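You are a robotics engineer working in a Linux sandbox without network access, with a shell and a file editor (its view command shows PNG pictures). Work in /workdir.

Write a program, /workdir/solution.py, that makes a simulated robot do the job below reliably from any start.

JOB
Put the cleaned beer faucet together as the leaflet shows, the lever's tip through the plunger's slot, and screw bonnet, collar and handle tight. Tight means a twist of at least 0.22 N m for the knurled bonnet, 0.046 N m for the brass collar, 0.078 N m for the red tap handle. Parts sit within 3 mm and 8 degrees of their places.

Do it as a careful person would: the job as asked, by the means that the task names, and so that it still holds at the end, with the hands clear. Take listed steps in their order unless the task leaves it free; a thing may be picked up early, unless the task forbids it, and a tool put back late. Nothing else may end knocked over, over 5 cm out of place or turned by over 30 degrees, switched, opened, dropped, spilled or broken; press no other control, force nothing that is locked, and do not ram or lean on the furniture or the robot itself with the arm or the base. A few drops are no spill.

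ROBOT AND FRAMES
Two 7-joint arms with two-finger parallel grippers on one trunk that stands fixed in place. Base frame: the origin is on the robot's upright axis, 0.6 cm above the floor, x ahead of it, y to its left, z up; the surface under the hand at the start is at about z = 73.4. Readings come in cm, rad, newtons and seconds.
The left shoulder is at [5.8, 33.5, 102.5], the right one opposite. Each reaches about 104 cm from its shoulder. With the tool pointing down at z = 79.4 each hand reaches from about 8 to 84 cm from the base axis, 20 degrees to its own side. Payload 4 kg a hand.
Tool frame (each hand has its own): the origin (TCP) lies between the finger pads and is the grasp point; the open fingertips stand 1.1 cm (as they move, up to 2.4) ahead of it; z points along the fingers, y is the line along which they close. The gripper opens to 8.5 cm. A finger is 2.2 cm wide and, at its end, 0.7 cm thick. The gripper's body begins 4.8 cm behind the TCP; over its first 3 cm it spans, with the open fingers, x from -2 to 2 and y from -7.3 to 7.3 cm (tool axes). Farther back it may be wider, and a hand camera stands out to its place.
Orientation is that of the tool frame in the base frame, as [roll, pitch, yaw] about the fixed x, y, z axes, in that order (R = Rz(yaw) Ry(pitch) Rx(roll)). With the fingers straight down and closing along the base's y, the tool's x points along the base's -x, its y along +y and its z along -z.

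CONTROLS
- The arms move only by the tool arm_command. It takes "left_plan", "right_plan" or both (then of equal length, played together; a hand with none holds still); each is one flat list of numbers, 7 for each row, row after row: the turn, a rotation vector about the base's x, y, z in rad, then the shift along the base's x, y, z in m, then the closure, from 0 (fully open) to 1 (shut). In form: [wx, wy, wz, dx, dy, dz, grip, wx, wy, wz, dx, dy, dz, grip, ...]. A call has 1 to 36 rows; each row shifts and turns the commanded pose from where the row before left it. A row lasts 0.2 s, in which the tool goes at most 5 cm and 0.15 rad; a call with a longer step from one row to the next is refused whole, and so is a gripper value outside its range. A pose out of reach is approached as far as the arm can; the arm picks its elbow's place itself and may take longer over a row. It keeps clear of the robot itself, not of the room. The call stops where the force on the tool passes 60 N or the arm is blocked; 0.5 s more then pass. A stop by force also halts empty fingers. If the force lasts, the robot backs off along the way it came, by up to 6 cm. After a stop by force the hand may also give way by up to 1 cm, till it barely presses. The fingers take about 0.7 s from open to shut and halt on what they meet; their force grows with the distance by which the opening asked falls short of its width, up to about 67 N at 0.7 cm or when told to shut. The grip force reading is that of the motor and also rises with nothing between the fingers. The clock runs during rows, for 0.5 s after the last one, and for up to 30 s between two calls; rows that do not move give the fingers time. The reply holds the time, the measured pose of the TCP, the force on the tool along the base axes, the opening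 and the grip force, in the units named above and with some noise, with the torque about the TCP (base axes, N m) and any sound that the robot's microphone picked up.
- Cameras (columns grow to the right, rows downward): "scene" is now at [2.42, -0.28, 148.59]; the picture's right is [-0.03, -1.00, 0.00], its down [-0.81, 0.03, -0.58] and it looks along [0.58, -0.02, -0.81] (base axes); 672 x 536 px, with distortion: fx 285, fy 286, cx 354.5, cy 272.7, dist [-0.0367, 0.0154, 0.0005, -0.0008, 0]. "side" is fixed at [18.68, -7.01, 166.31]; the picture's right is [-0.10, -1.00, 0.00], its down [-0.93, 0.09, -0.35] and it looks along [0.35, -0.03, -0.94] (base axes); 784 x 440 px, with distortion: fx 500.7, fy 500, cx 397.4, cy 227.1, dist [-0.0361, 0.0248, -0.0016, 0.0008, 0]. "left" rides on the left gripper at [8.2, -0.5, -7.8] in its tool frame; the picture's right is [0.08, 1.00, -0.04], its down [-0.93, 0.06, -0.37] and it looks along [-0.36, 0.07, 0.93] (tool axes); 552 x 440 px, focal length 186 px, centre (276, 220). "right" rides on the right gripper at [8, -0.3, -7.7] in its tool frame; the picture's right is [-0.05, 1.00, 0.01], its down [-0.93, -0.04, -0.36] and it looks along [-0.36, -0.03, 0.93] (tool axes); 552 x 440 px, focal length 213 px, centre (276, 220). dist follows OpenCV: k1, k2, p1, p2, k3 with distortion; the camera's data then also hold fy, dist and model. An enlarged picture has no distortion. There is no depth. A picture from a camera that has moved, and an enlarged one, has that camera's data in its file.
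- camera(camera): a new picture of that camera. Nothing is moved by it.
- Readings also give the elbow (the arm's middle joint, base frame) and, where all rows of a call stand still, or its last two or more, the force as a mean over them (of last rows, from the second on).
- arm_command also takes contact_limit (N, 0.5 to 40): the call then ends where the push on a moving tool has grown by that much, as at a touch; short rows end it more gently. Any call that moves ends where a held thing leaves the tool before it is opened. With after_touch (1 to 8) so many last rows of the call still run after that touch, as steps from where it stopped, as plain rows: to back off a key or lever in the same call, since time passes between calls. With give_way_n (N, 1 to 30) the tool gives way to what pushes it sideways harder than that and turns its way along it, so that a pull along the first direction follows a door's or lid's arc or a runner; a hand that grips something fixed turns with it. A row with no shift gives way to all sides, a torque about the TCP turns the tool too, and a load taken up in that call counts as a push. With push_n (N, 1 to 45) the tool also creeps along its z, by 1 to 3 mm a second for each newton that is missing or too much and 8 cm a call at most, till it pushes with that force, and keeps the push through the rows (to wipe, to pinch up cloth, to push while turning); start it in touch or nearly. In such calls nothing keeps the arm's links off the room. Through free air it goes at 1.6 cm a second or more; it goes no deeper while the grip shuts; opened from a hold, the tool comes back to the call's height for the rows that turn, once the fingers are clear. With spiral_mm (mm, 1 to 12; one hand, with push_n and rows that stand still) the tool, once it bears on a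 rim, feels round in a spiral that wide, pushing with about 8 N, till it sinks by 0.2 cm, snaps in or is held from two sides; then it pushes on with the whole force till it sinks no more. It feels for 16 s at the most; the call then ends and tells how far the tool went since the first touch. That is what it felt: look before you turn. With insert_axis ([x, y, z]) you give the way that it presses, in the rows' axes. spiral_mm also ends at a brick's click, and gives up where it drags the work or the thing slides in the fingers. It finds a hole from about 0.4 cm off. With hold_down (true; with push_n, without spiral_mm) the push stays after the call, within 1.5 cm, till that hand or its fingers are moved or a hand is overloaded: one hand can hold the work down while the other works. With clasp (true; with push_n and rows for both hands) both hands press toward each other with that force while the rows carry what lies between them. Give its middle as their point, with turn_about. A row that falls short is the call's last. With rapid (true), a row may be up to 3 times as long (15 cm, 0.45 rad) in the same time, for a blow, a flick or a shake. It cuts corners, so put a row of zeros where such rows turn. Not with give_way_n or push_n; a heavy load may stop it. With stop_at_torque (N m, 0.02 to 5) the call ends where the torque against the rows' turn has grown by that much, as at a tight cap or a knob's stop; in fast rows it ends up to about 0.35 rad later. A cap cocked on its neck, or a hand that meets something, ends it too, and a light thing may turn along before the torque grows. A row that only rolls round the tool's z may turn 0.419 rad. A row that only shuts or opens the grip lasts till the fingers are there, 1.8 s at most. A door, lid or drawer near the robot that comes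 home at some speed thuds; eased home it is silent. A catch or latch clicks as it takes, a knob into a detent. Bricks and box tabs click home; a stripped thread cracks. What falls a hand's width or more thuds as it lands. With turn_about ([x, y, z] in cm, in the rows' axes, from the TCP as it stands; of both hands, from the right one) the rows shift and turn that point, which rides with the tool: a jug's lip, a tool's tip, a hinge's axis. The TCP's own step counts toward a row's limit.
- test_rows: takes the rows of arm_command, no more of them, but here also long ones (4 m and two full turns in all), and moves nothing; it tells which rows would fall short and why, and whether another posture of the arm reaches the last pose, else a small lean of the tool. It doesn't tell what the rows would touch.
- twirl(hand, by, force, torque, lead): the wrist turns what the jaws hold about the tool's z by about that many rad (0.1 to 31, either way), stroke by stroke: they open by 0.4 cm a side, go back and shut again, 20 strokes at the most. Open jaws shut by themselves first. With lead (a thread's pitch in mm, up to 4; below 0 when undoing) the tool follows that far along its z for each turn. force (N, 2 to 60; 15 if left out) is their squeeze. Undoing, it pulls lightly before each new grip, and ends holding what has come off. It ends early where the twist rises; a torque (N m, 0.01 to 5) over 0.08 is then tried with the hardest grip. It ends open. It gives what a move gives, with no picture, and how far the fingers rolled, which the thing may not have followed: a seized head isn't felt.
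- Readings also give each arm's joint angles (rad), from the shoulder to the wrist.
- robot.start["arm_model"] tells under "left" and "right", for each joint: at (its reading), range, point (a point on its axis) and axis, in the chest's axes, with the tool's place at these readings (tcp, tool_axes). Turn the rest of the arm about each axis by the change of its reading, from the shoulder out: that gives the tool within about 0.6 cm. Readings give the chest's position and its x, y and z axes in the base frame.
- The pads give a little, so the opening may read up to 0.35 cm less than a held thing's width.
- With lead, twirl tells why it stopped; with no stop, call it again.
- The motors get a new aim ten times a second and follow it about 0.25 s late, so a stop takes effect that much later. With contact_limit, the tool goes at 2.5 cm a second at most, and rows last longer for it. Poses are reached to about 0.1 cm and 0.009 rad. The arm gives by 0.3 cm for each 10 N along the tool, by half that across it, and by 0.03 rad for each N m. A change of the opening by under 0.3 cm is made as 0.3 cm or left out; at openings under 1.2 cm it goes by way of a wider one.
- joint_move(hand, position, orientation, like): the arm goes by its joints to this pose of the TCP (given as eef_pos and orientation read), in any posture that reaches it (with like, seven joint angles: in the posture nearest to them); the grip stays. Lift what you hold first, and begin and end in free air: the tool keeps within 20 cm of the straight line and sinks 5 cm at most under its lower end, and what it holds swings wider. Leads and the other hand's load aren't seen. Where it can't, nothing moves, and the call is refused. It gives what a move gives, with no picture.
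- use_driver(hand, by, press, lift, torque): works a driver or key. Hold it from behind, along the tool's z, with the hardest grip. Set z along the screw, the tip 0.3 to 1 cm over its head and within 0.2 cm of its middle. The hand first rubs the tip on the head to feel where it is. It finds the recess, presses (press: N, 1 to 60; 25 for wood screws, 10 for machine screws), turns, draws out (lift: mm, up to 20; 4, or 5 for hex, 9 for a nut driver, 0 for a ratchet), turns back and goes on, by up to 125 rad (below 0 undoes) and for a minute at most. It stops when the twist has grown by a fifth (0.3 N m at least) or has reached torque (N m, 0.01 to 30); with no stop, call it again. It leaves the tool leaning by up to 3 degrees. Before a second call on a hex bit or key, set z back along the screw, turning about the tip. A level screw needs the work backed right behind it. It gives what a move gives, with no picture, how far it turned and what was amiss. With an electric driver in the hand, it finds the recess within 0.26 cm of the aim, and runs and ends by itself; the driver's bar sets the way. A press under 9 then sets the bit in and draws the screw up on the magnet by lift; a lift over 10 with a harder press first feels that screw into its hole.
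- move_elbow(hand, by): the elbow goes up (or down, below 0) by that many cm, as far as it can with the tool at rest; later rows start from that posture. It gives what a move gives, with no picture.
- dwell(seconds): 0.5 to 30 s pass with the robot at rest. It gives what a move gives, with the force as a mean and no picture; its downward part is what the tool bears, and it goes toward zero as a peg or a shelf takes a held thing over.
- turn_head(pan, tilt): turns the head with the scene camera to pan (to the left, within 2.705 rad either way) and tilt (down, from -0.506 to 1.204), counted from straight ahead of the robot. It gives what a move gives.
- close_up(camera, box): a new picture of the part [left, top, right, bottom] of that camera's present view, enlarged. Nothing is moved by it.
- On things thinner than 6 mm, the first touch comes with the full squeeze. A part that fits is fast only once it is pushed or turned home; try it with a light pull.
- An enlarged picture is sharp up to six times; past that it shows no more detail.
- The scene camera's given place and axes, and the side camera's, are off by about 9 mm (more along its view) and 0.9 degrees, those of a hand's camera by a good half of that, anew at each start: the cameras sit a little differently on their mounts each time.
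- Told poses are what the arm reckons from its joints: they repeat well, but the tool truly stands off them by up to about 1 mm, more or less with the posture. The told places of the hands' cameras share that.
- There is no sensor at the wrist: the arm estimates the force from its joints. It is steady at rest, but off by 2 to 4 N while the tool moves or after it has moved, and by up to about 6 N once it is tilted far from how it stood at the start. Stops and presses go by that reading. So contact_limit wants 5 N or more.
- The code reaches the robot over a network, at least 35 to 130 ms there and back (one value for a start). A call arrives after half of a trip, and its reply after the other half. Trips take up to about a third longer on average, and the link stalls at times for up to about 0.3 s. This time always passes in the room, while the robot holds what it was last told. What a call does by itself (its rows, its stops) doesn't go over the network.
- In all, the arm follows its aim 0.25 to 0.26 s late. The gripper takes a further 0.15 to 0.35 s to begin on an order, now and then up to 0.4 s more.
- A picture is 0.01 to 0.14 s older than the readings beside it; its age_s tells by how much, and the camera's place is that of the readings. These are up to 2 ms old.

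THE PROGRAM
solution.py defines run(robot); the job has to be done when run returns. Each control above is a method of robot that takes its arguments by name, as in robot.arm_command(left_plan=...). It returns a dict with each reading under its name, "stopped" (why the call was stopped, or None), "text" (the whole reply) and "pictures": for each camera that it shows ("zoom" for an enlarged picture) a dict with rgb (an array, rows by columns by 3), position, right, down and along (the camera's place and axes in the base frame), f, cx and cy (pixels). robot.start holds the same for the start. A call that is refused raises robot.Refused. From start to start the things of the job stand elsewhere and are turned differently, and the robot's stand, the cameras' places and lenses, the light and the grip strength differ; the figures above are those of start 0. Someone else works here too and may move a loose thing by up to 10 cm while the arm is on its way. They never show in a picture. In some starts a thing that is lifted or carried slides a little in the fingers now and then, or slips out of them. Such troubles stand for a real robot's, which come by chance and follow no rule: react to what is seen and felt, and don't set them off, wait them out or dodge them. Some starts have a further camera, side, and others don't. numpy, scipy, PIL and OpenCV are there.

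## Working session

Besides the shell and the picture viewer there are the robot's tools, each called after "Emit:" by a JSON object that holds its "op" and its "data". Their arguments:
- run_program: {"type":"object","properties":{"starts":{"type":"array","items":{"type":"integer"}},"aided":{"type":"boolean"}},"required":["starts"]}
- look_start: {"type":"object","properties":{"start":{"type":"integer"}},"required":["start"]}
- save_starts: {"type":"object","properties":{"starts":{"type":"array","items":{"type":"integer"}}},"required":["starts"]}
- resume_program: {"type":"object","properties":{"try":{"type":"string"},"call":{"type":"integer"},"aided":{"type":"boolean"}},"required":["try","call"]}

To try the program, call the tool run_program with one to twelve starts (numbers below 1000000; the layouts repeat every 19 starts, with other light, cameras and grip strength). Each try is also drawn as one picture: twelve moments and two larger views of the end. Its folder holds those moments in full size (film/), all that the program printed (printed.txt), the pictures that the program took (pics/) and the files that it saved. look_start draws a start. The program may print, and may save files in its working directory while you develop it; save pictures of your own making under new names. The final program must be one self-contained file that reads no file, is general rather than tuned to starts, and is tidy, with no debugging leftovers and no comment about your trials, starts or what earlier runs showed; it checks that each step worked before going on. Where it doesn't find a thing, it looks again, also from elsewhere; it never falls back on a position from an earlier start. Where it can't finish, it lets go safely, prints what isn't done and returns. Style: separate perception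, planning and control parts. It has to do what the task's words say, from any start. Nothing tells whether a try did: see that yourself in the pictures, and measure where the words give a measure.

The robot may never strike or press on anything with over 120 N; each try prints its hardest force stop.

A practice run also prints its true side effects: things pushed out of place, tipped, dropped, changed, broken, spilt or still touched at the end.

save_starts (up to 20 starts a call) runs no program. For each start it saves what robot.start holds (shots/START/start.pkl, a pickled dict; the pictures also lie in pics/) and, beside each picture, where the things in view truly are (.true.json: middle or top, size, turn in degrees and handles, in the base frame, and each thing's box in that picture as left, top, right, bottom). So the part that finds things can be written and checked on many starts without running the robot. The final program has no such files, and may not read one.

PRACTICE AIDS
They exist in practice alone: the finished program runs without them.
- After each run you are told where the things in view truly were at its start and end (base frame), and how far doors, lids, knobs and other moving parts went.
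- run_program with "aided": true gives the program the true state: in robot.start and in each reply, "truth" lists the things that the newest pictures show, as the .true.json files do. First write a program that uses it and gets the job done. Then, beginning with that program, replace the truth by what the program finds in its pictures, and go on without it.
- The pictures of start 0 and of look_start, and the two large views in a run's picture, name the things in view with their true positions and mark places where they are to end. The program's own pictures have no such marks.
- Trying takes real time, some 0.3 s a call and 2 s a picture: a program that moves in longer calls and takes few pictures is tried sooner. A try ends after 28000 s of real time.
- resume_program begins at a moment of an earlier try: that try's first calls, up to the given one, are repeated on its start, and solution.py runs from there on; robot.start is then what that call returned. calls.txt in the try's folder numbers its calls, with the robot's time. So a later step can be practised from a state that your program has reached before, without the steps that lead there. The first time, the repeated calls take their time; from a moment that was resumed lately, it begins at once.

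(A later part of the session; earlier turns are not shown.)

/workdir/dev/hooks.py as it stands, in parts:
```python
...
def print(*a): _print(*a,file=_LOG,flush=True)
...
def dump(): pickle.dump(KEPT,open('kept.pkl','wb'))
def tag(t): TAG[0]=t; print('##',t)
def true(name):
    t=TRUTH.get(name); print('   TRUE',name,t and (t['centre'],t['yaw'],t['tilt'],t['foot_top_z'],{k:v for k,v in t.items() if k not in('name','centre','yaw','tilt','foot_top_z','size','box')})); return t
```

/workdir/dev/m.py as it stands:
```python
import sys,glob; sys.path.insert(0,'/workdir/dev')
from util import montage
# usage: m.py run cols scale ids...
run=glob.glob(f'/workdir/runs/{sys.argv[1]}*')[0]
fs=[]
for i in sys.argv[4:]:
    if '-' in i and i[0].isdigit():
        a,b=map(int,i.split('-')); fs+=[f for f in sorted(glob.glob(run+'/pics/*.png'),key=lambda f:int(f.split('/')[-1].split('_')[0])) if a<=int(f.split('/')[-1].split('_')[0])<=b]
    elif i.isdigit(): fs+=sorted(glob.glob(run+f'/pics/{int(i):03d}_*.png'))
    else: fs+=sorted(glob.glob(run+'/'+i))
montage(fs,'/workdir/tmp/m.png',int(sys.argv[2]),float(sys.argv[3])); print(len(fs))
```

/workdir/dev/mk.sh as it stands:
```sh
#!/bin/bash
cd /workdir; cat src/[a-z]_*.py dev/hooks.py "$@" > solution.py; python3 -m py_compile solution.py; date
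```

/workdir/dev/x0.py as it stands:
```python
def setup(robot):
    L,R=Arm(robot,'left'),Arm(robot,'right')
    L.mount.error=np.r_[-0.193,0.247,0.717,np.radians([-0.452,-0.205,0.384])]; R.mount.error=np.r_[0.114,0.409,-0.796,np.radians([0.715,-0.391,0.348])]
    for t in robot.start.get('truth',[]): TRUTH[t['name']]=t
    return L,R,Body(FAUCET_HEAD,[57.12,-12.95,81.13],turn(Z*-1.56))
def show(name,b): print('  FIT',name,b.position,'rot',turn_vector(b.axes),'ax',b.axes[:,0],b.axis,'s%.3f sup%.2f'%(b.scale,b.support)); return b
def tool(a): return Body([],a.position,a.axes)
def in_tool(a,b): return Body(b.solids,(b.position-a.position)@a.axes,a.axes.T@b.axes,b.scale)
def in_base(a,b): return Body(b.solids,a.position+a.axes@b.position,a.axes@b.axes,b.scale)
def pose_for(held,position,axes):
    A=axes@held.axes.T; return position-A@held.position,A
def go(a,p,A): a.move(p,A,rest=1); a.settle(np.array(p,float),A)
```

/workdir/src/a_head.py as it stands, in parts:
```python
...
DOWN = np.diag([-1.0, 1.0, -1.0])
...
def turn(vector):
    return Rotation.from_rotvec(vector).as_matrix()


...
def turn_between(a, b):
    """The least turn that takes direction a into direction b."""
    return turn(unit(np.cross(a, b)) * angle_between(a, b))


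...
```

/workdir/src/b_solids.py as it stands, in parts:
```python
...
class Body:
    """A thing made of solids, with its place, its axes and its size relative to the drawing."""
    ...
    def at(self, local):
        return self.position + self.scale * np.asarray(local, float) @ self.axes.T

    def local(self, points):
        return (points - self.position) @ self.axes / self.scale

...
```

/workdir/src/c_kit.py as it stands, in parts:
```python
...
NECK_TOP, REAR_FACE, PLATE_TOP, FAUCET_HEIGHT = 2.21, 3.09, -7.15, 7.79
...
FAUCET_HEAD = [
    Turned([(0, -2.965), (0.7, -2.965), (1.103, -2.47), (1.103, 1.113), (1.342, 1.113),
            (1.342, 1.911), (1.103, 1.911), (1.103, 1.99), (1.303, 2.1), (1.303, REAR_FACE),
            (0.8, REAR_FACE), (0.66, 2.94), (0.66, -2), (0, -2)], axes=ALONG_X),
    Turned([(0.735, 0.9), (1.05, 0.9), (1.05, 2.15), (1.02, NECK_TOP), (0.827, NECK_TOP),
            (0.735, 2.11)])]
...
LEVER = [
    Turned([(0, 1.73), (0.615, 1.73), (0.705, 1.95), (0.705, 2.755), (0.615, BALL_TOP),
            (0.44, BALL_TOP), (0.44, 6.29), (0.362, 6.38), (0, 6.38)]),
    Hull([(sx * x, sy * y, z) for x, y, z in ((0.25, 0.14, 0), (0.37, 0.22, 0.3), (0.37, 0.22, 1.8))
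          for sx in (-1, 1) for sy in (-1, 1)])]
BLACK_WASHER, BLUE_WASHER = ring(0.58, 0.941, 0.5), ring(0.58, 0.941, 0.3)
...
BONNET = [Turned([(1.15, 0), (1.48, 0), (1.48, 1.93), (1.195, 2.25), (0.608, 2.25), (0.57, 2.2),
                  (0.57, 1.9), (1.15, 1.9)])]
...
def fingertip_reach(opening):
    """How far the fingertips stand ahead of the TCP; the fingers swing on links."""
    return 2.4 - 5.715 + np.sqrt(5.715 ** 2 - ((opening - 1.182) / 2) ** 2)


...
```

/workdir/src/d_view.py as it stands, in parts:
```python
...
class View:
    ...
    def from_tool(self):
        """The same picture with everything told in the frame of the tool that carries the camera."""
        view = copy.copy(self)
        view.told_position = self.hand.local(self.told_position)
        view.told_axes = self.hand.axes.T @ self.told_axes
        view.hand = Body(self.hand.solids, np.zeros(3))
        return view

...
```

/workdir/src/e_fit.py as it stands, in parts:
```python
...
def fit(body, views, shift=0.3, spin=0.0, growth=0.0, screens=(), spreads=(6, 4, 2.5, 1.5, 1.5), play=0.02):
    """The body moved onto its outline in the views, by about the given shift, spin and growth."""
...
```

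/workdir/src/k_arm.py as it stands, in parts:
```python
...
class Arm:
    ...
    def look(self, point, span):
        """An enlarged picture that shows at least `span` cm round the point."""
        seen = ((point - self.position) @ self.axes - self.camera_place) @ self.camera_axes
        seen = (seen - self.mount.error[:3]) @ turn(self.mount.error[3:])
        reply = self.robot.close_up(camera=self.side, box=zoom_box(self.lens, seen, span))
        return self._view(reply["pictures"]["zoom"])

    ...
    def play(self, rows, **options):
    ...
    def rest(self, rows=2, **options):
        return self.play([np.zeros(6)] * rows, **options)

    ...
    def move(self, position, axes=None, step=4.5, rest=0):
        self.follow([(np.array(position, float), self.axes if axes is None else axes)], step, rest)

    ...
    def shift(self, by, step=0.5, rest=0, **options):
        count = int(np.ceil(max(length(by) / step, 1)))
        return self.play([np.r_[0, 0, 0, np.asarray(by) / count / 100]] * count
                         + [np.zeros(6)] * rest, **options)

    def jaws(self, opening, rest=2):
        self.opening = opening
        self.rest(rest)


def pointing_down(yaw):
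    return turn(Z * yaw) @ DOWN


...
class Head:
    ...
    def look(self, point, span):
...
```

View /workdir/tmp/m.png

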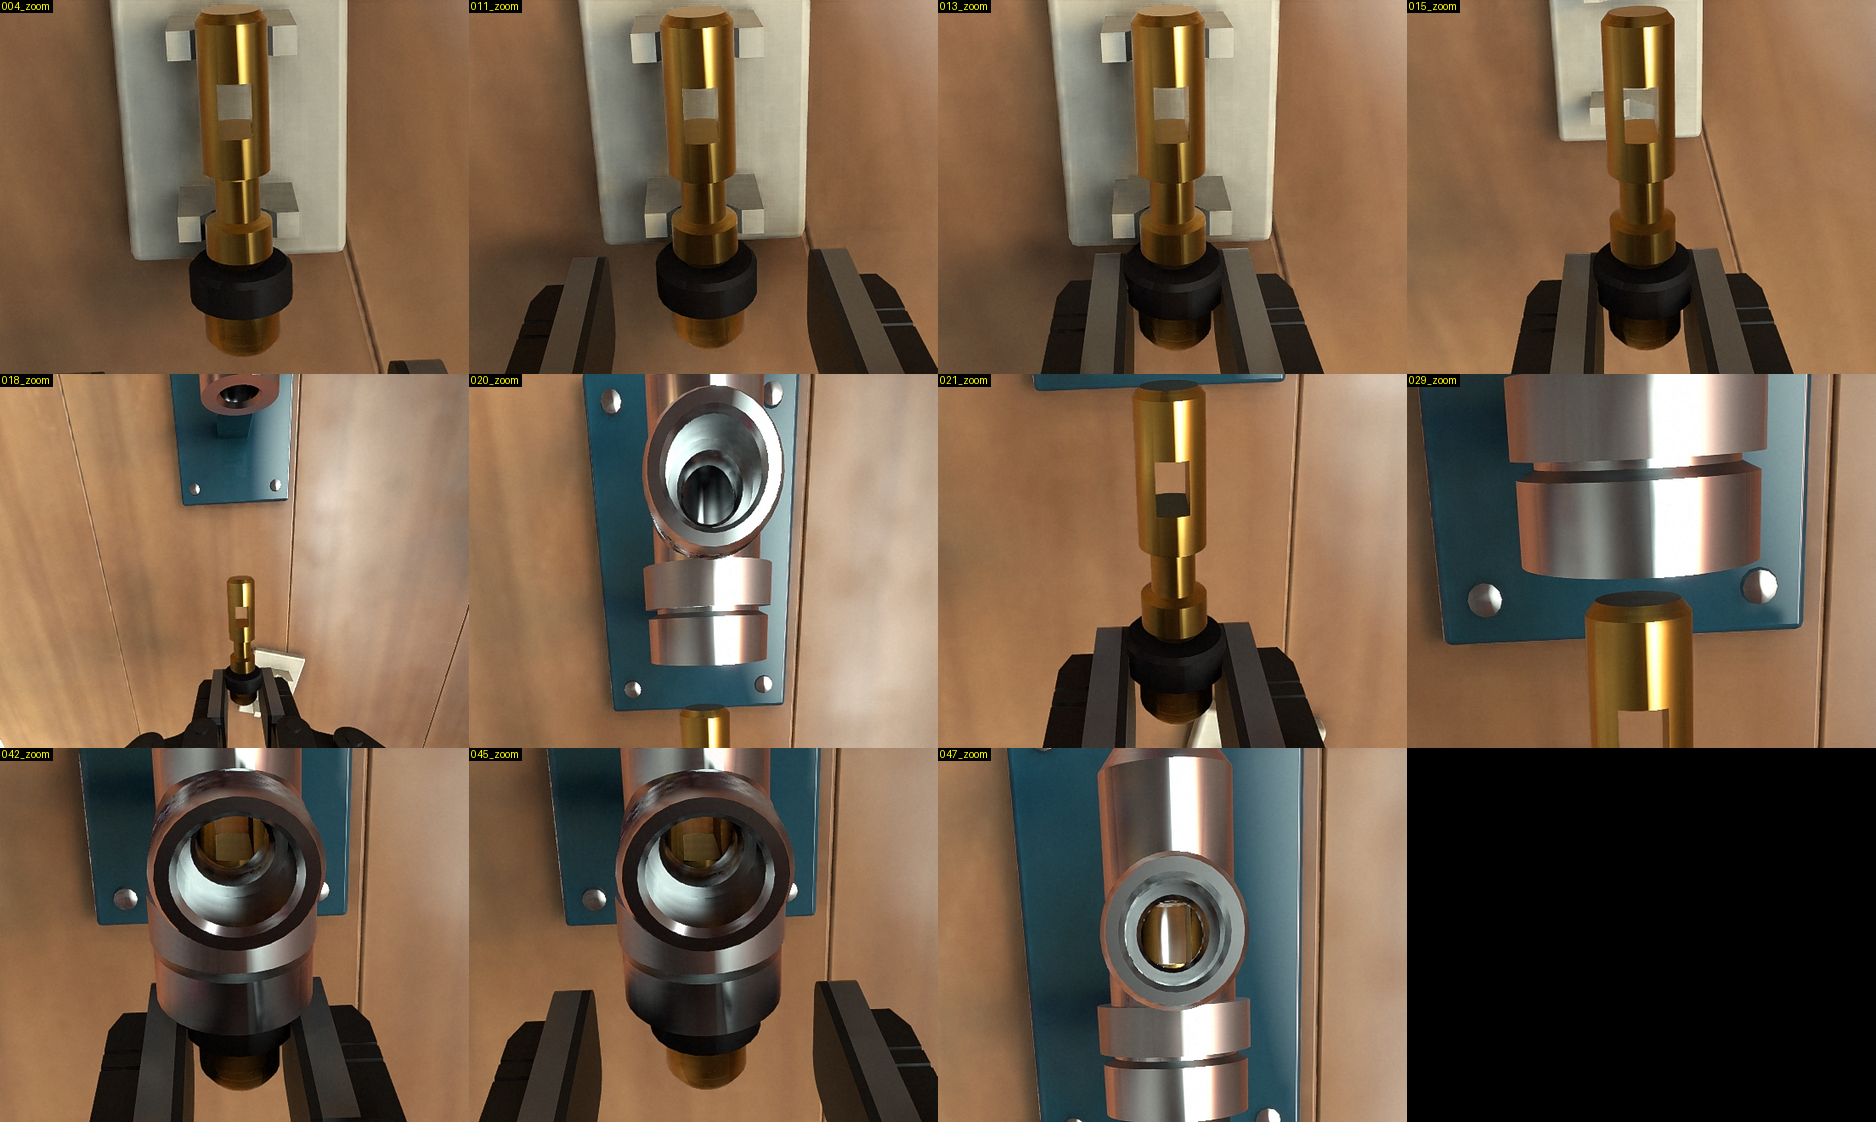

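```bash
cd /workdir && tail -4 runs/009_start0/calls.txt | cut -c1-150; cat > dev/e6.py <<'EOF'
def run(robot):
  try:
    L,R,F=setup(robot); R.move([40,-40,104],DOWN)
    tag('lever'); B=Body(LEVER,[53.94,7.2,74.34],turn(Z*np.radians(-69)))
    A=pointing_down(np.radians(111)); L.opening=3.0
    L.move(B.at([0,0,13]),A,rest=2)
    tag('tiny')
    for k in range(14): L.play([np.r_[0,0,0,.0002,0,0]])
    for k in range(8): L.play([np.r_[0,0,0,-.0002,0,0]])
    for k in range(3): L.rest(1)
    for k in range(8): L.play([np.r_[.002,0,0,0,0,0]])
    for k in range(6): L.play([np.r_[0,0,0,.0002,0,0]],contact_limit=20)
    tag('lever')
    v=L.look(B.at([0,0,4]),3.3); B=show('lever',fit(B,[v],[.3,.3,.05],spreads=(12,8,5,3,2,1.5)))
    L.move(B.at([0,0,6.2]),A,rest=1); L.jaws(.5,4); L.move(L.position+Z*10,rest=1); true('ball lever')
    H=Body(LEVER,[0,0,6.2],DOWN); v=L.look(in_base(L,H).at([0,0,3]),2.2); H=show('held',fit(H,[v.from_tool()],.15,[.05,.05,.2]))
    L.look(in_base(L,H).at([0,0,1]),1.2)
    FA=F.axes@turn(Z*np.pi)
    L.move(*pose_for(H,F.at([0,0,NECK_TOP+3]),FA),rest=1); v1=L.look(F.at([0,0,1]),3.3); show('f1',fit(F,[v1],.2,[0,0,.02],screens=[in_base(L,H)]))
    L.move(*pose_for(H,F.at([-4,0,NECK_TOP+.6]),FA),rest=1); v2=L.look(F.at([0,0,1]),3.3); show('f2',fit(F,[v2],.2,[0,0,.02],screens=[in_base(L,H)]))
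    F=show('faucet',fit(F,[v1,v2],.2,[0,0,.02]))
    L.move(*pose_for(H,F.at([0,0,NECK_TOP+.3]),FA),rest=2); L.look(F.at([0,0,2]),2.5)
    for d in (1,.6,.4,.4,.4,.3,.2,.2,.2):
        r=L.shift(-Z*d,step=.15,rest=2,contact_limit=8); print('   at',F.local(in_base(L,H).position))
        if r['stopped'] or L.force[2]>6: break
    L.look(F.at([0,0,2]),2.5); L.rest(); true('ball lever'); true('valve plunger')
    L.jaws(3,4); L.look(F.at([0,0,3]),3); L.move(L.position+Z*6,rest=1); L.look(F.at([0,0,3]),3); L.rest(); true('ball lever'); true('valve plunger')
  finally: dump()
EOF
dev/mk.sh dev/x0.py dev/e6.py
```

```text
38 43.5 s close_up
39 44.6 s arm_command
40 44.7 s close_up
41 45.6 s arm_command
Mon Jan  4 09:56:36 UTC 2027
```

Emit:
{"op": "resume_program", "data": {"try": "009_start0", "call": 41, "aided": true}}

```text
start 0: the program ran to its end; ended at 111 s after 70 calls; force stops 0; side effects: none; picture: runs/010_start0/film.png
truly, at the start (base frame, cm): valve plunger middle [59.7, -33.6, 75.8], turned -103.0 degrees; ball lever middle [54.0, 7.2, 77.5], turned -69.0 degrees; black ball washer middle [48.8, 5.1, 75.4], turned -57.0 degrees; blue friction washer middle [46.8, 10.1, 75.3], turned -65.0 degrees; knurled bonnet middle [46.1, 14.1, 75.3], turned -115.0 degrees; brass collar middle [50.4, 13.4, 74.6], turned 43.0 degrees; red tap handle middle [49.7, 18.8, 78.2], turned 97.0 degrees; plunger rest middle [59.9, -32.7, 74.5], turned -103.0 degrees; drying board middle [49.4, 11.2, 74.7], turned -69.0 degrees; faucet leaflet middle [82.7, -1.8, 87.2], turned -78.0 degrees
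truly, at the end (base frame, cm): valve plunger middle [57.1, -14.4, 81.0], turned -89.0 degrees; ball lever middle [57.0, -12.9, 83.8], turned -94.0 degrees; black ball washer middle [48.7, 5.2, 75.4], turned -57.0 degrees; blue friction washer middle [46.7, 10.2, 75.3], turned -65.0 degrees; knurled bonnet middle [46.1, 14.1, 75.3], turned -115.0 degrees; brass collar middle [50.3, 13.4, 74.6], turned 43.0 degrees; red tap handle middle [49.7, 18.8, 78.2], turned 97.0 degrees; plunger rest middle [59.9, -32.7, 74.5], turned -103.0 degrees; faucet leaflet middle [82.7, -1.8, 87.2], turned -78.0 degrees; drying board middle [49.3, 11.3, 74.7], turned -69.0 degrees; white spacer middle [48.6, -56.9, 75.2], turned -56.0 degrees; white spacer middle [48.2, -67.5, 75.2], turned -89.0 degrees; scrap tray middle [58.8, -63.7, 74.7], turned -56.0 degrees
```

```bash
cd /workdir && cat runs/010_start0/log.txt | sed 's/ mz.*g[0-9.]* $//' ; tail -1 runs/010_start0/calls.txt; python3 dev/m.py 010 5 .7 1-200
```

```text
  [48.9] r  n12 d[-17.27 -18.98  15.45]  p[ 39.96 -40.06 104.09] lean[ 0.    -0.003] yaw0.004 f[ 2.3 -1.3 -2.3]
## lever
  [52.7] l  n16 d[ 18.94 -32.81 -16.7 ]  p[53.87  7.19 87.27] lean[-0.005  0.002] yaw1.936 f[ 1.5 -0.7  1. ]
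## tiny
  [53.5] l  n1 d[0.02 0.   0.  ]  p[53.87  7.21 87.29] lean[-0.005  0.002] yaw1.936 f[ 2.1 -0.6 -0.1]
  [54.2] l  n1 d[0.02 0.   0.  ]  p[53.86  7.2  87.29] lean[-0.005  0.002] yaw1.936 f[ 2.2 -0.6 -0.1]
  [55.0] l  n1 d[0.02 0.   0.  ]  p[53.86  7.21 87.28] lean[-0.005  0.002] yaw1.936 f[ 2.2 -0.5  0. ]
  [55.7] l  n1 d[0.02 0.   0.  ]  p[53.98  7.21 87.29] lean[-0.005  0.002] yaw1.936 f[ 1.3 -0.5  0.7]
  [56.5] l  n1 d[0.02 0.   0.  ]  p[53.97  7.21 87.29] lean[-0.005  0.002] yaw1.936 f[ 1.4 -0.5  0.7]
  [57.2] l  n1 d[0.02 0.   0.  ]  p[53.97  7.21 87.3 ] lean[-0.005  0.002] yaw1.936 f[ 1.3 -0.5  0.7]
  [58.0] l  n1 d[0.02 0.   0.  ]  p[53.97  7.21 87.29] lean[-0.005  0.002] yaw1.936 f[ 1.4 -0.5  0.7]
  [58.8] l  n1 d[0.02 0.   0.  ]  p[53.97  7.21 87.29] lean[-0.005  0.002] yaw1.936 f[ 1.4 -0.5  0.6]
  [59.5] l  n1 d[0.02 0.   0.  ]  p[54.09  7.2  87.29] lean[-0.005  0.002] yaw1.936 f[ 0.5 -0.5 -1.2]
  [60.3] l  n1 d[0.02 0.   0.  ]  p[54.09  7.2  87.29] lean[-0.005  0.002] yaw1.936 f[ 0.5 -0.4 -1.2]
  [61.0] l  n1 d[0.02 0.   0.  ]  p[54.09  7.2  87.3 ] lean[-0.005  0.002] yaw1.936 f[ 0.5 -0.4 -1.2]
  [61.8] l  n1 d[0.02 0.   0.  ]  p[54.09  7.2  87.29] lean[-0.005  0.002] yaw1.936 f[ 0.5 -0.4 -1.1]
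  [62.6] l  n1 d[0.02 0.   0.  ]  p[54.09  7.2  87.3 ] lean[-0.005  0.002] yaw1.936 f[ 0.5 -0.4 -1.2]
  [63.3] l  n1 d[0.02 0.   0.  ]  p[54.18  7.19 87.27] lean[-0.005  0.002] yaw1.936 f[-0.1 -1.6 -0.2]
  [64.1] l  n1 d[-0.02  0.    0.  ]  p[54.18  7.18 87.27] lean[-0.005  0.002] yaw1.936 f[-0.1 -1.6 -0.3]
  [64.8] l  n1 d[-0.02  0.    0.  ]  p[54.18  7.18 87.28] lean[-0.005  0.002] yaw1.936 f[-0.1 -1.6 -0.2]
  [65.6] l  n1 d[-0.02  0.    0.  ]  p[54.08  7.2  87.31] lean[-0.005  0.002] yaw1.936 f[-0.6  0.5  0.4]
  [66.4] l  n1 d[-0.02  0.    0.  ]  p[54.08  7.2  87.31] lean[-0.005  0.002] yaw1.936 f[-0.6  0.5  0.5]
  [67.1] l  n1 d[-0.02  0.    0.  ]  p[54.08  7.2  87.31] lean[-0.005  0.002] yaw1.936 f[-0.7  0.6  0.5]
  [67.9] l  n1 d[-0.02  0.    0.  ]  p[54.08  7.2  87.31] lean[-0.005  0.002] yaw1.936 f[-0.6  0.5  0.5]
  [68.8] l  n1 d[-0.02  0.    0.  ]  p[54.08  7.2  87.31] lean[-0.005  0.002] yaw1.936 f[-0.7  0.6  0.5]
  [69.5] l  n1 d[-0.02  0.    0.  ]  p[54.    7.2  87.28] lean[-0.005  0.002] yaw1.936 f[ 0.5 -1.2  0.4]
  [70.3] l  n1 d[0. 0. 0.]  p[54.    7.2  87.28] lean[-0.005  0.002] yaw1.936 f[ 0.4 -1.2  0.4]
  [71.1] l  n1 d[0. 0. 0.]  p[54.    7.2  87.28] lean[-0.005  0.002] yaw1.936 f[ 0.4 -1.2  0.3]
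  [71.8] l  n1 d[0. 0. 0.]  p[54.    7.2  87.28] lean[-0.005  0.002] yaw1.936 f[ 0.4 -1.2  0.4]
  [72.6] l  n1 d[0. 0. 0.]  p[54.    7.2  87.28] lean[-0.005  0.002] yaw1.936 f[ 0.4 -1.2  0.4]
  [73.4] l  n1 d[0. 0. 0.]  p[54.    7.2  87.28] lean[-0.005  0.002] yaw1.936 f[ 0.4 -1.2  0.4]
  [74.2] l  n1 d[0. 0. 0.]  p[53.99  7.26 87.3 ] lean[0.004 0.002] yaw1.936 f[ 0.  -2.9  1.1]
  [74.9] l  n1 d[0. 0. 0.]  p[53.99  7.24 87.31] lean[0.003 0.002] yaw1.936 f[ 0.  -3.   0.9]
  [75.7] l  n1 d[0. 0. 0.]  p[53.99  7.24 87.32] lean[0.003 0.002] yaw1.936 f[ 0. -3.  1.]
  [76.4] l  n1 d[0. 0. 0.]  p[53.99  7.24 87.31] lean[0.003 0.002] yaw1.936 f[ 0.  -2.9  0.9]
  [77.2] l  n1 d[0. 0. 0.]  p[53.98  7.23 87.32] lean[0.012 0.001] yaw1.936 f[ 1.  -0.6  0.9]
  [77.9] l  n1 d[0. 0. 0.]  p[53.99  7.24 87.31] lean[0.012 0.001] yaw1.936 f[ 1.  -0.5  0.9]
  [78.7] l  n1 d[0.02 0.   0.  ] {'contact_limit': 20} p[53.99  7.23 87.32] lean[0.012 0.001] yaw1.936 f[ 1.  -0.6  0.9]
  [79.5] l  n1 d[0.02 0.   0.  ] {'contact_limit': 20} p[53.99  7.23 87.32] lean[0.012 0.001] yaw1.936 f[ 0.9 -0.5  1. ]
  [80.2] l  n1 d[0.02 0.   0.  ] {'contact_limit': 20} p[54.07  7.2  87.33] lean[0.012 0.001] yaw1.936 f[ 0.8 -0.2  1.8]
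  [81.0] l  n1 d[0.02 0.   0.  ] {'contact_limit': 20} p[54.05  7.21 87.33] lean[0.012 0.001] yaw1.936 f[ 1.3 -0.1  1.3]
  [81.8] l  n1 d[0.02 0.   0.  ] {'contact_limit': 20} p[54.05  7.21 87.33] lean[0.012 0.001] yaw1.936 f[ 1.4 -0.1  1.4]
  [82.5] l  n1 d[0.02 0.   0.  ] {'contact_limit': 20} p[54.16  7.21 87.35] lean[0.012 0.001] yaw1.936 f[ 0.7 -0.2 -0.4]
## lever
  FIT lever [53.981  7.187 74.344] rot [ 0.     0.    -1.204] ax [ 0.358 -0.934  0.   ] [0. 0. 1.] s1.000 sup0.62
  [83.8] l  n3 d[-0.18 -0.02 -6.81]  p[53.91  7.23 80.54] lean[0.004 0.002] yaw1.936 f[ 0.4 -2.3 -0.2]
  [86.2] l  n4 d[0. 0. 0.]  p[53.92  7.23 80.54] lean[0.004 0.002] yaw1.936 f[ 0.1 -1.9  0.1]
  [87.6] l  n4 d[ 0.  0. 10.]  p[53.97  7.22 90.61] lean[ 0.002 -0.001] yaw1.936 f[-0.2  0.3 -1.1]
   TRUE ball lever ([54.0, 7.2, 87.6], -69.0, 1, [84.4, 90.8], {})
  FIT held [ 0.003 -0.015  6.202] rot [ 0.114  3.121 -0.012] ax [-0.997  0.073 -0.019] [ 0.019 -0.008 -1.   ] s1.000 sup0.53
  [89.6] l  n6 d[  3.09 -20.05   1.93]  p[ 57.02 -12.88  92.44] lean[-0.025 -0.004] yaw1.515 f[-0.5 -0.7  0.4]
  FIT f1 [ 57.047 -12.81   81.113] rot [ 0.     0.    -1.555] ax [ 0.015 -1.     0.   ] [0. 0. 1.] s1.000 sup0.53
  [90.9] l  n3 d[-0.    4.05 -2.3 ]  p[57.01 -8.75 90.25] lean[-0.016 -0.006] yaw1.508 f[ 1.   0.8 -0.1]
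  FIT f2 [ 57.058 -12.835  81.096] rot [ 0.     0.    -1.556] ax [ 0.015 -1.     0.   ] [0. 0. 1.] s1.000 sup0.59
  FIT faucet [ 57.052 -12.824  81.112] rot [ 0.     0.    -1.556] ax [ 0.015 -1.     0.   ] [0. 0. 1.] s1.000 sup0.55
  [92.3] l  n3 d[-0.02 -3.95 -0.43]  p[ 56.99 -12.65  89.72] lean[-0.015 -0.005] yaw1.508 f[ 0.8 -0.2 -0.1]
  [94.7] l  n9 d[ 0.  0. -1.] {'contact_limit': 8} p[ 57.05 -12.77  88.74] lean[-0.016 -0.005] yaw1.507 f[ 0.9 -0.4  0.2]
   at [0.051 0.04  1.428]
  [96.5] l  n6 d[ 0.   0.  -0.6] {'contact_limit': 8} p[ 57.05 -12.76  88.11] lean[-0.016 -0.005] yaw1.507 f[1.3 0.3 1.1]
   at [0.041 0.04  0.798]
  [98.0] l  n5 d[ 0.   0.  -0.4] {'contact_limit': 8} p[ 57.05 -12.69  87.78] lean[-0.016 -0.005] yaw1.508 f[ 1.2 -1.7 -0.9]
   at [-0.029  0.041  0.468]
  [99.6] l  n5 d[ 0.   0.  -0.4] {'contact_limit': 8} p[ 57.05 -12.72  87.38] lean[-0.016 -0.005] yaw1.508 f[ 0.4 -2.1  1.1]
   at [0.001 0.04  0.068]
  [101.1] l  n5 d[ 0.   0.  -0.4] {'contact_limit': 8} p[ 57.07 -12.72  87.01] lean[-0.016 -0.005] yaw1.506 f[ 0.7 -2.8  0.6]
   at [ 0.002  0.06  -0.302]
  [102.5] l  n4 d[ 0.   0.  -0.3] {'contact_limit': 8} p[ 57.   -12.74  86.8 ] lean[-0.016 -0.005] yaw1.506 f[0.9 0.1 1.8]
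   at [ 0.021 -0.01  -0.512]
  [103.8] l  n4 d[ 0.   0.  -0.2] {'contact_limit': 8} p[ 57.   -12.74  86.8 ] lean[-0.015 -0.005] yaw1.508 f[0.3 0.5 5.2]
   at [ 0.014 -0.009 -0.513]
  [105.2] l  n4 d[ 0.   0.  -0.2] {'contact_limit': 8} p[ 57.   -12.75  86.8 ] lean[-0.015 -0.006] yaw1.508 f[-0.3  1.1  7.7]
   at [ 0.025 -0.003 -0.513]
  [106.2] l  n2 d[0. 0. 0.]  p[ 57.01 -12.75  86.8 ] lean[-0.015 -0.006] yaw1.508 f[-0.2  1.   7.8]
   TRUE ball lever ([57.0, -12.9, 83.8], -94.0, 1, [80.6, 87.0], {})
   TRUE valve plunger ([57.1, -14.4, 81.0], -89.0, 2, [80.1, 82.0], {})
  [108.4] l  n4 d[0. 0. 0.]  p[ 57.01 -12.74  86.8 ] lean[-0.016 -0.005] yaw1.509 f[ 0.6 -0.7  1.1]
  [109.6] l  n3 d[0. 0. 6.]  p[ 56.97 -12.74  92.29] lean[-0.019 -0.007] yaw1.508 f[-0.7 -2.1  0.7]
  [110.7] l  n2 d[0. 0. 0.]  p[ 56.99 -12.72  92.31] lean[-0.019 -0.007] yaw1.508 f[-0.6 -1.8  0.6]
   TRUE ball lever ([57.0, -12.9, 83.8], -94.0, 0, [80.6, 87.0], {})
   TRUE valve plunger ([57.1, -14.4, 81.0], -89.0, 2, [80.1, 82.0], {})
111 110.7 s arm_command
11
```

View /workdir/tmp/m.png

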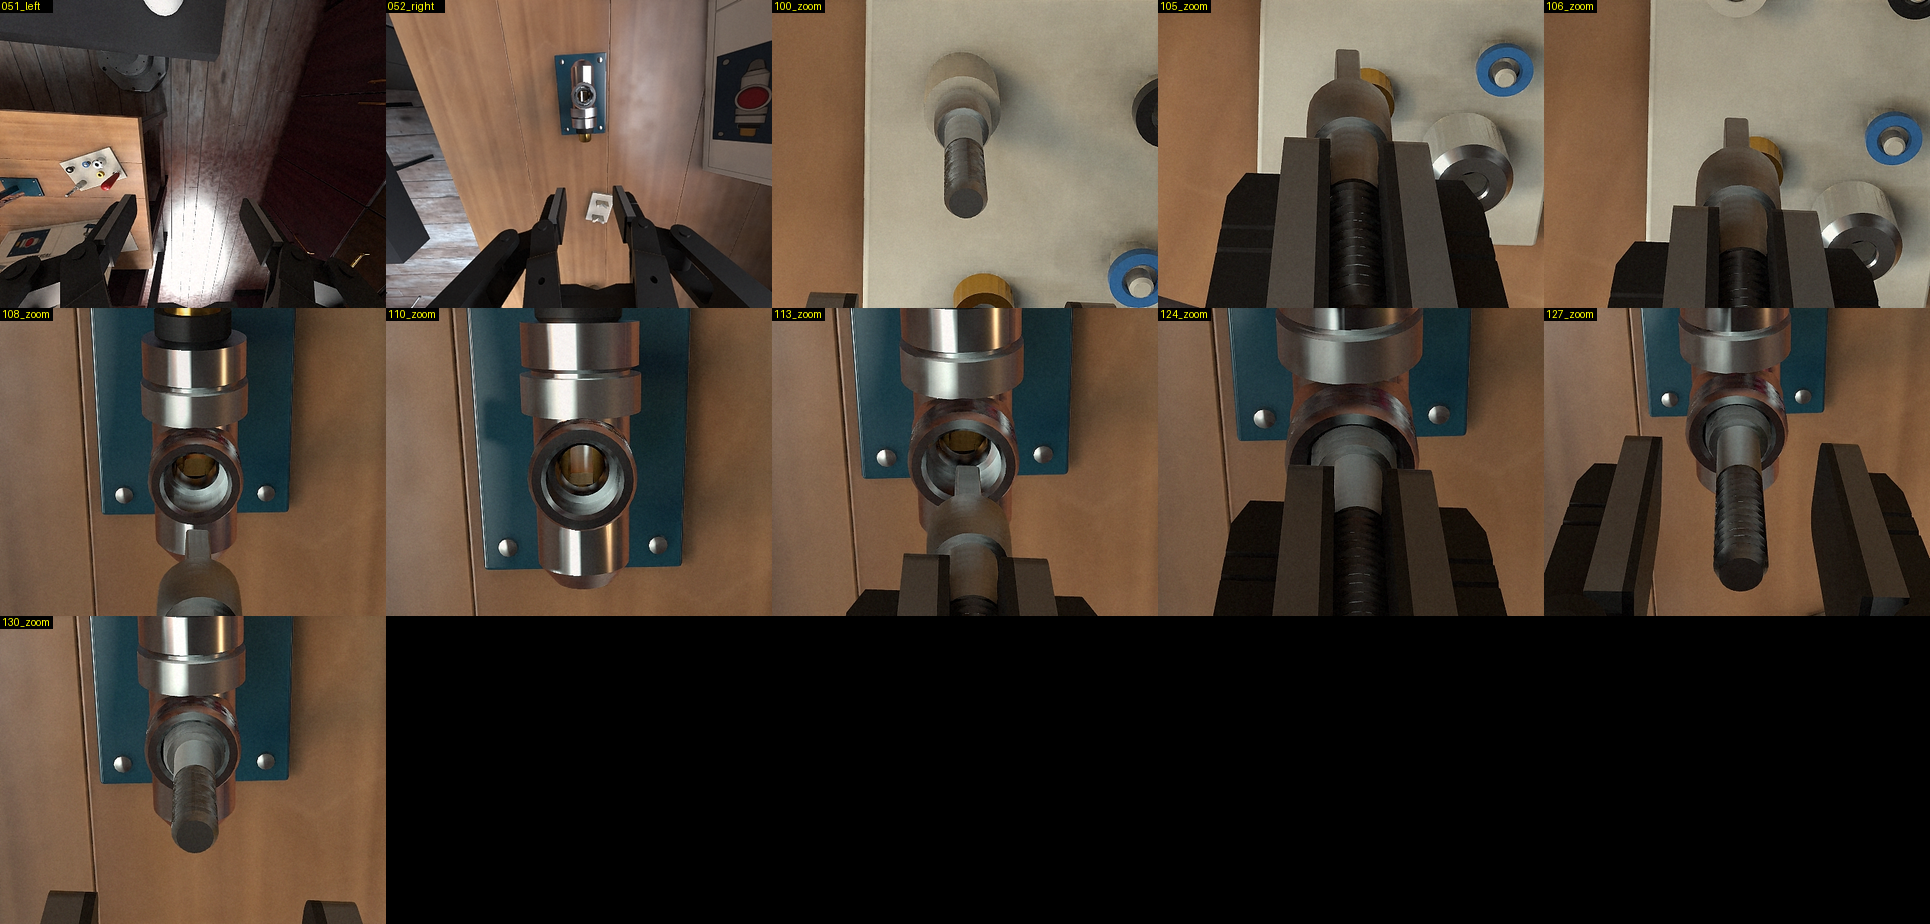

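```bash
cd /workdir && cat >> dev/x0.py <<'EOF'
def pick(a,name,solids,foot,yaw,dia,tip,grip=.35,extra=1.0):
    tag(name); B=Body(solids,foot); A=pointing_down(yaw); a.opening=dia+extra; h=tip+fingertip_reach(dia)
    a.move(np.r_[a.position[:2],max(a.position[2],95)]); a.move(np.r_[foot[:2],95],A)
    a.move(B.at([0,0,h+4]),A,rest=1); v=a.look(B.at([0,0,tip/2]),2+tip/3); B=show(name,fit(B,[v],[.3,.3,.03],spreads=(12,8,5,3,2,1.5)))
    a.move(B.at([0,0,h]),A,step=2,rest=1); a.jaws(dia-grip,4); H=in_tool(a,B); a.move(a.position+Z*2,step=1); a.move(np.r_[a.position[:2],89+h],rest=1); true(name)
    v=a.look(in_base(a,H).at([0,0,tip/2]),2+tip/3); return show('held',fit(H,[v.from_tool()],.1,.04))
def upright(H,yaw): A=pointing_down(yaw); return turn_between(A@H.axis,Z)@A
def over(a,H,F,z,yaw):
    A=upright(H,yaw); a.move(F.at([0,0,8])-A@H.position-A[:,0]*3,A,rest=1); v=a.look(F.at([0,0,3]),3.5)
    S=Body(LEVER[:1],F.at([0,0,-.51])); F2=show('faucet',fit(F,[v],[.2,.2,.05],[0,0,.02],screens=[S,in_base(a,H)])); S=Body(LEVER[:1],F2.at([0,0,-.51]))
    S=show('stem',fit(S,[v],.03,.03,screens=[F2,in_base(a,H)])); print('   top',F2.local(S.at([0,0,6.38])))
    for k in range(2): a.move(F2.at([0,0,z])-A@H.position+Z*.5*(1-k),A,rest=1)
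    a.look(F.at([0,0,5]),2.5); return F2
def lower(a,H,F,ds,lim=6):
    f0=a.force[2]
    for d in ds:
        r=a.shift(-Z*d,step=.15,rest=2,contact_limit=lim); print('   at',F.local(in_base(a,H).position))
        if r['stopped'] or a.force[2]-f0>4.5: break
EOF
cat > dev/e7.py <<'EOF'
def run(robot):
  try:
    L,R,F=setup(robot); F=Body(FAUCET_HEAD,[57.05,-12.82,81.11],turn(Z*-1.556))
    for name,S,foot,ds in (('black ball washer',BLACK_WASHER,[48.7,5.2,75.15],(.6,.6,1.6,.5,.2,.2,.2)),('blue friction washer',BLUE_WASHER,[46.7,10.2,75.15],(.6,.6,1.3,.3,.2,.2,.2))):
        H=pick(L,name,S,foot,1.94,1.88,-.15)
        F=over(L,H,F,6.1,1.58); lower(L,H,F,ds); true(name); L.look(F.at([0,0,3]),2.5); L.jaws(3,3); L.move(L.position+Z*6,rest=1); L.look(F.at([0,0,3]),2.5); L.rest(); true(name); true('ball lever')
    name='knurled bonnet'; H=pick(L,name,BONNET,[46.1,14.1,74.15],1.6,2.96,.6)
    F=over(L,H,F,6.1,1.58); lower(L,H,F,(1.8,.6,.6,.5,.3,.2,.2,.2,.2,.2,.2)); L.look(F.at([0,0,3]),2.5); L.rest(); true(name)
  finally: dump()
EOF
dev/mk.sh dev/x0.py dev/e7.py
```

```text
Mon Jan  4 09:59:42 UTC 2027
```

Emit:
{"op": "resume_program", "data": {"try": "010_start0", "call": 111, "aided": true}}

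```text
start 0: the program ran to its end; ended at 208 s after 81 calls; force stops 0; side effects: faucet bonnet is still touched; picture: runs/011_start0/film.png
truly, at the start (base frame, cm): valve plunger middle [59.7, -33.6, 75.8], turned -103.0 degrees; ball lever middle [54.0, 7.2, 77.5], turned -69.0 degrees; black ball washer middle [48.8, 5.1, 75.4], turned -57.0 degrees; blue friction washer middle [46.8, 10.1, 75.3], turned -65.0 degrees; knurled bonnet middle [46.1, 14.1, 75.3], turned -115.0 degrees; brass collar middle [50.4, 13.4, 74.6], turned 43.0 degrees; red tap handle middle [49.7, 18.8, 78.2], turned 97.0 degrees; plunger rest middle [59.9, -32.7, 74.5], turned -103.0 degrees; drying board middle [49.4, 11.2, 74.7], turned -69.0 degrees; faucet leaflet middle [82.7, -1.8, 87.2], turned -78.0 degrees
truly, at the end (base frame, cm): valve plunger middle [57.1, -14.4, 81.0], turned -89.0 degrees; ball lever middle [57.1, -12.9, 83.8], turned -94.0 degrees; black ball washer middle [57.1, -12.9, 83.7], turned -77.0 degrees; blue friction washer middle [57.1, -12.9, 84.1], turned -86.0 degrees; knurled bonnet middle [57.1, -12.9, 83.9], turned -116.0 degrees; brass collar middle [50.3, 13.4, 74.6], turned 43.0 degrees; red tap handle middle [49.7, 18.8, 78.2], turned 97.0 degrees; plunger rest middle [59.9, -32.7, 74.5], turned -103.0 degrees; faucet leaflet middle [82.7, -1.8, 87.2], turned -78.0 degrees; drying board middle [49.3, 11.3, 74.7], turned -69.0 degrees; white spacer middle [48.6, -56.9, 75.2], turned -56.0 degrees; white spacer middle [48.2, -67.5, 75.2], turned -89.0 degrees; scrap tray middle [58.8, -63.7, 74.7], turned -56.0 degrees
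```

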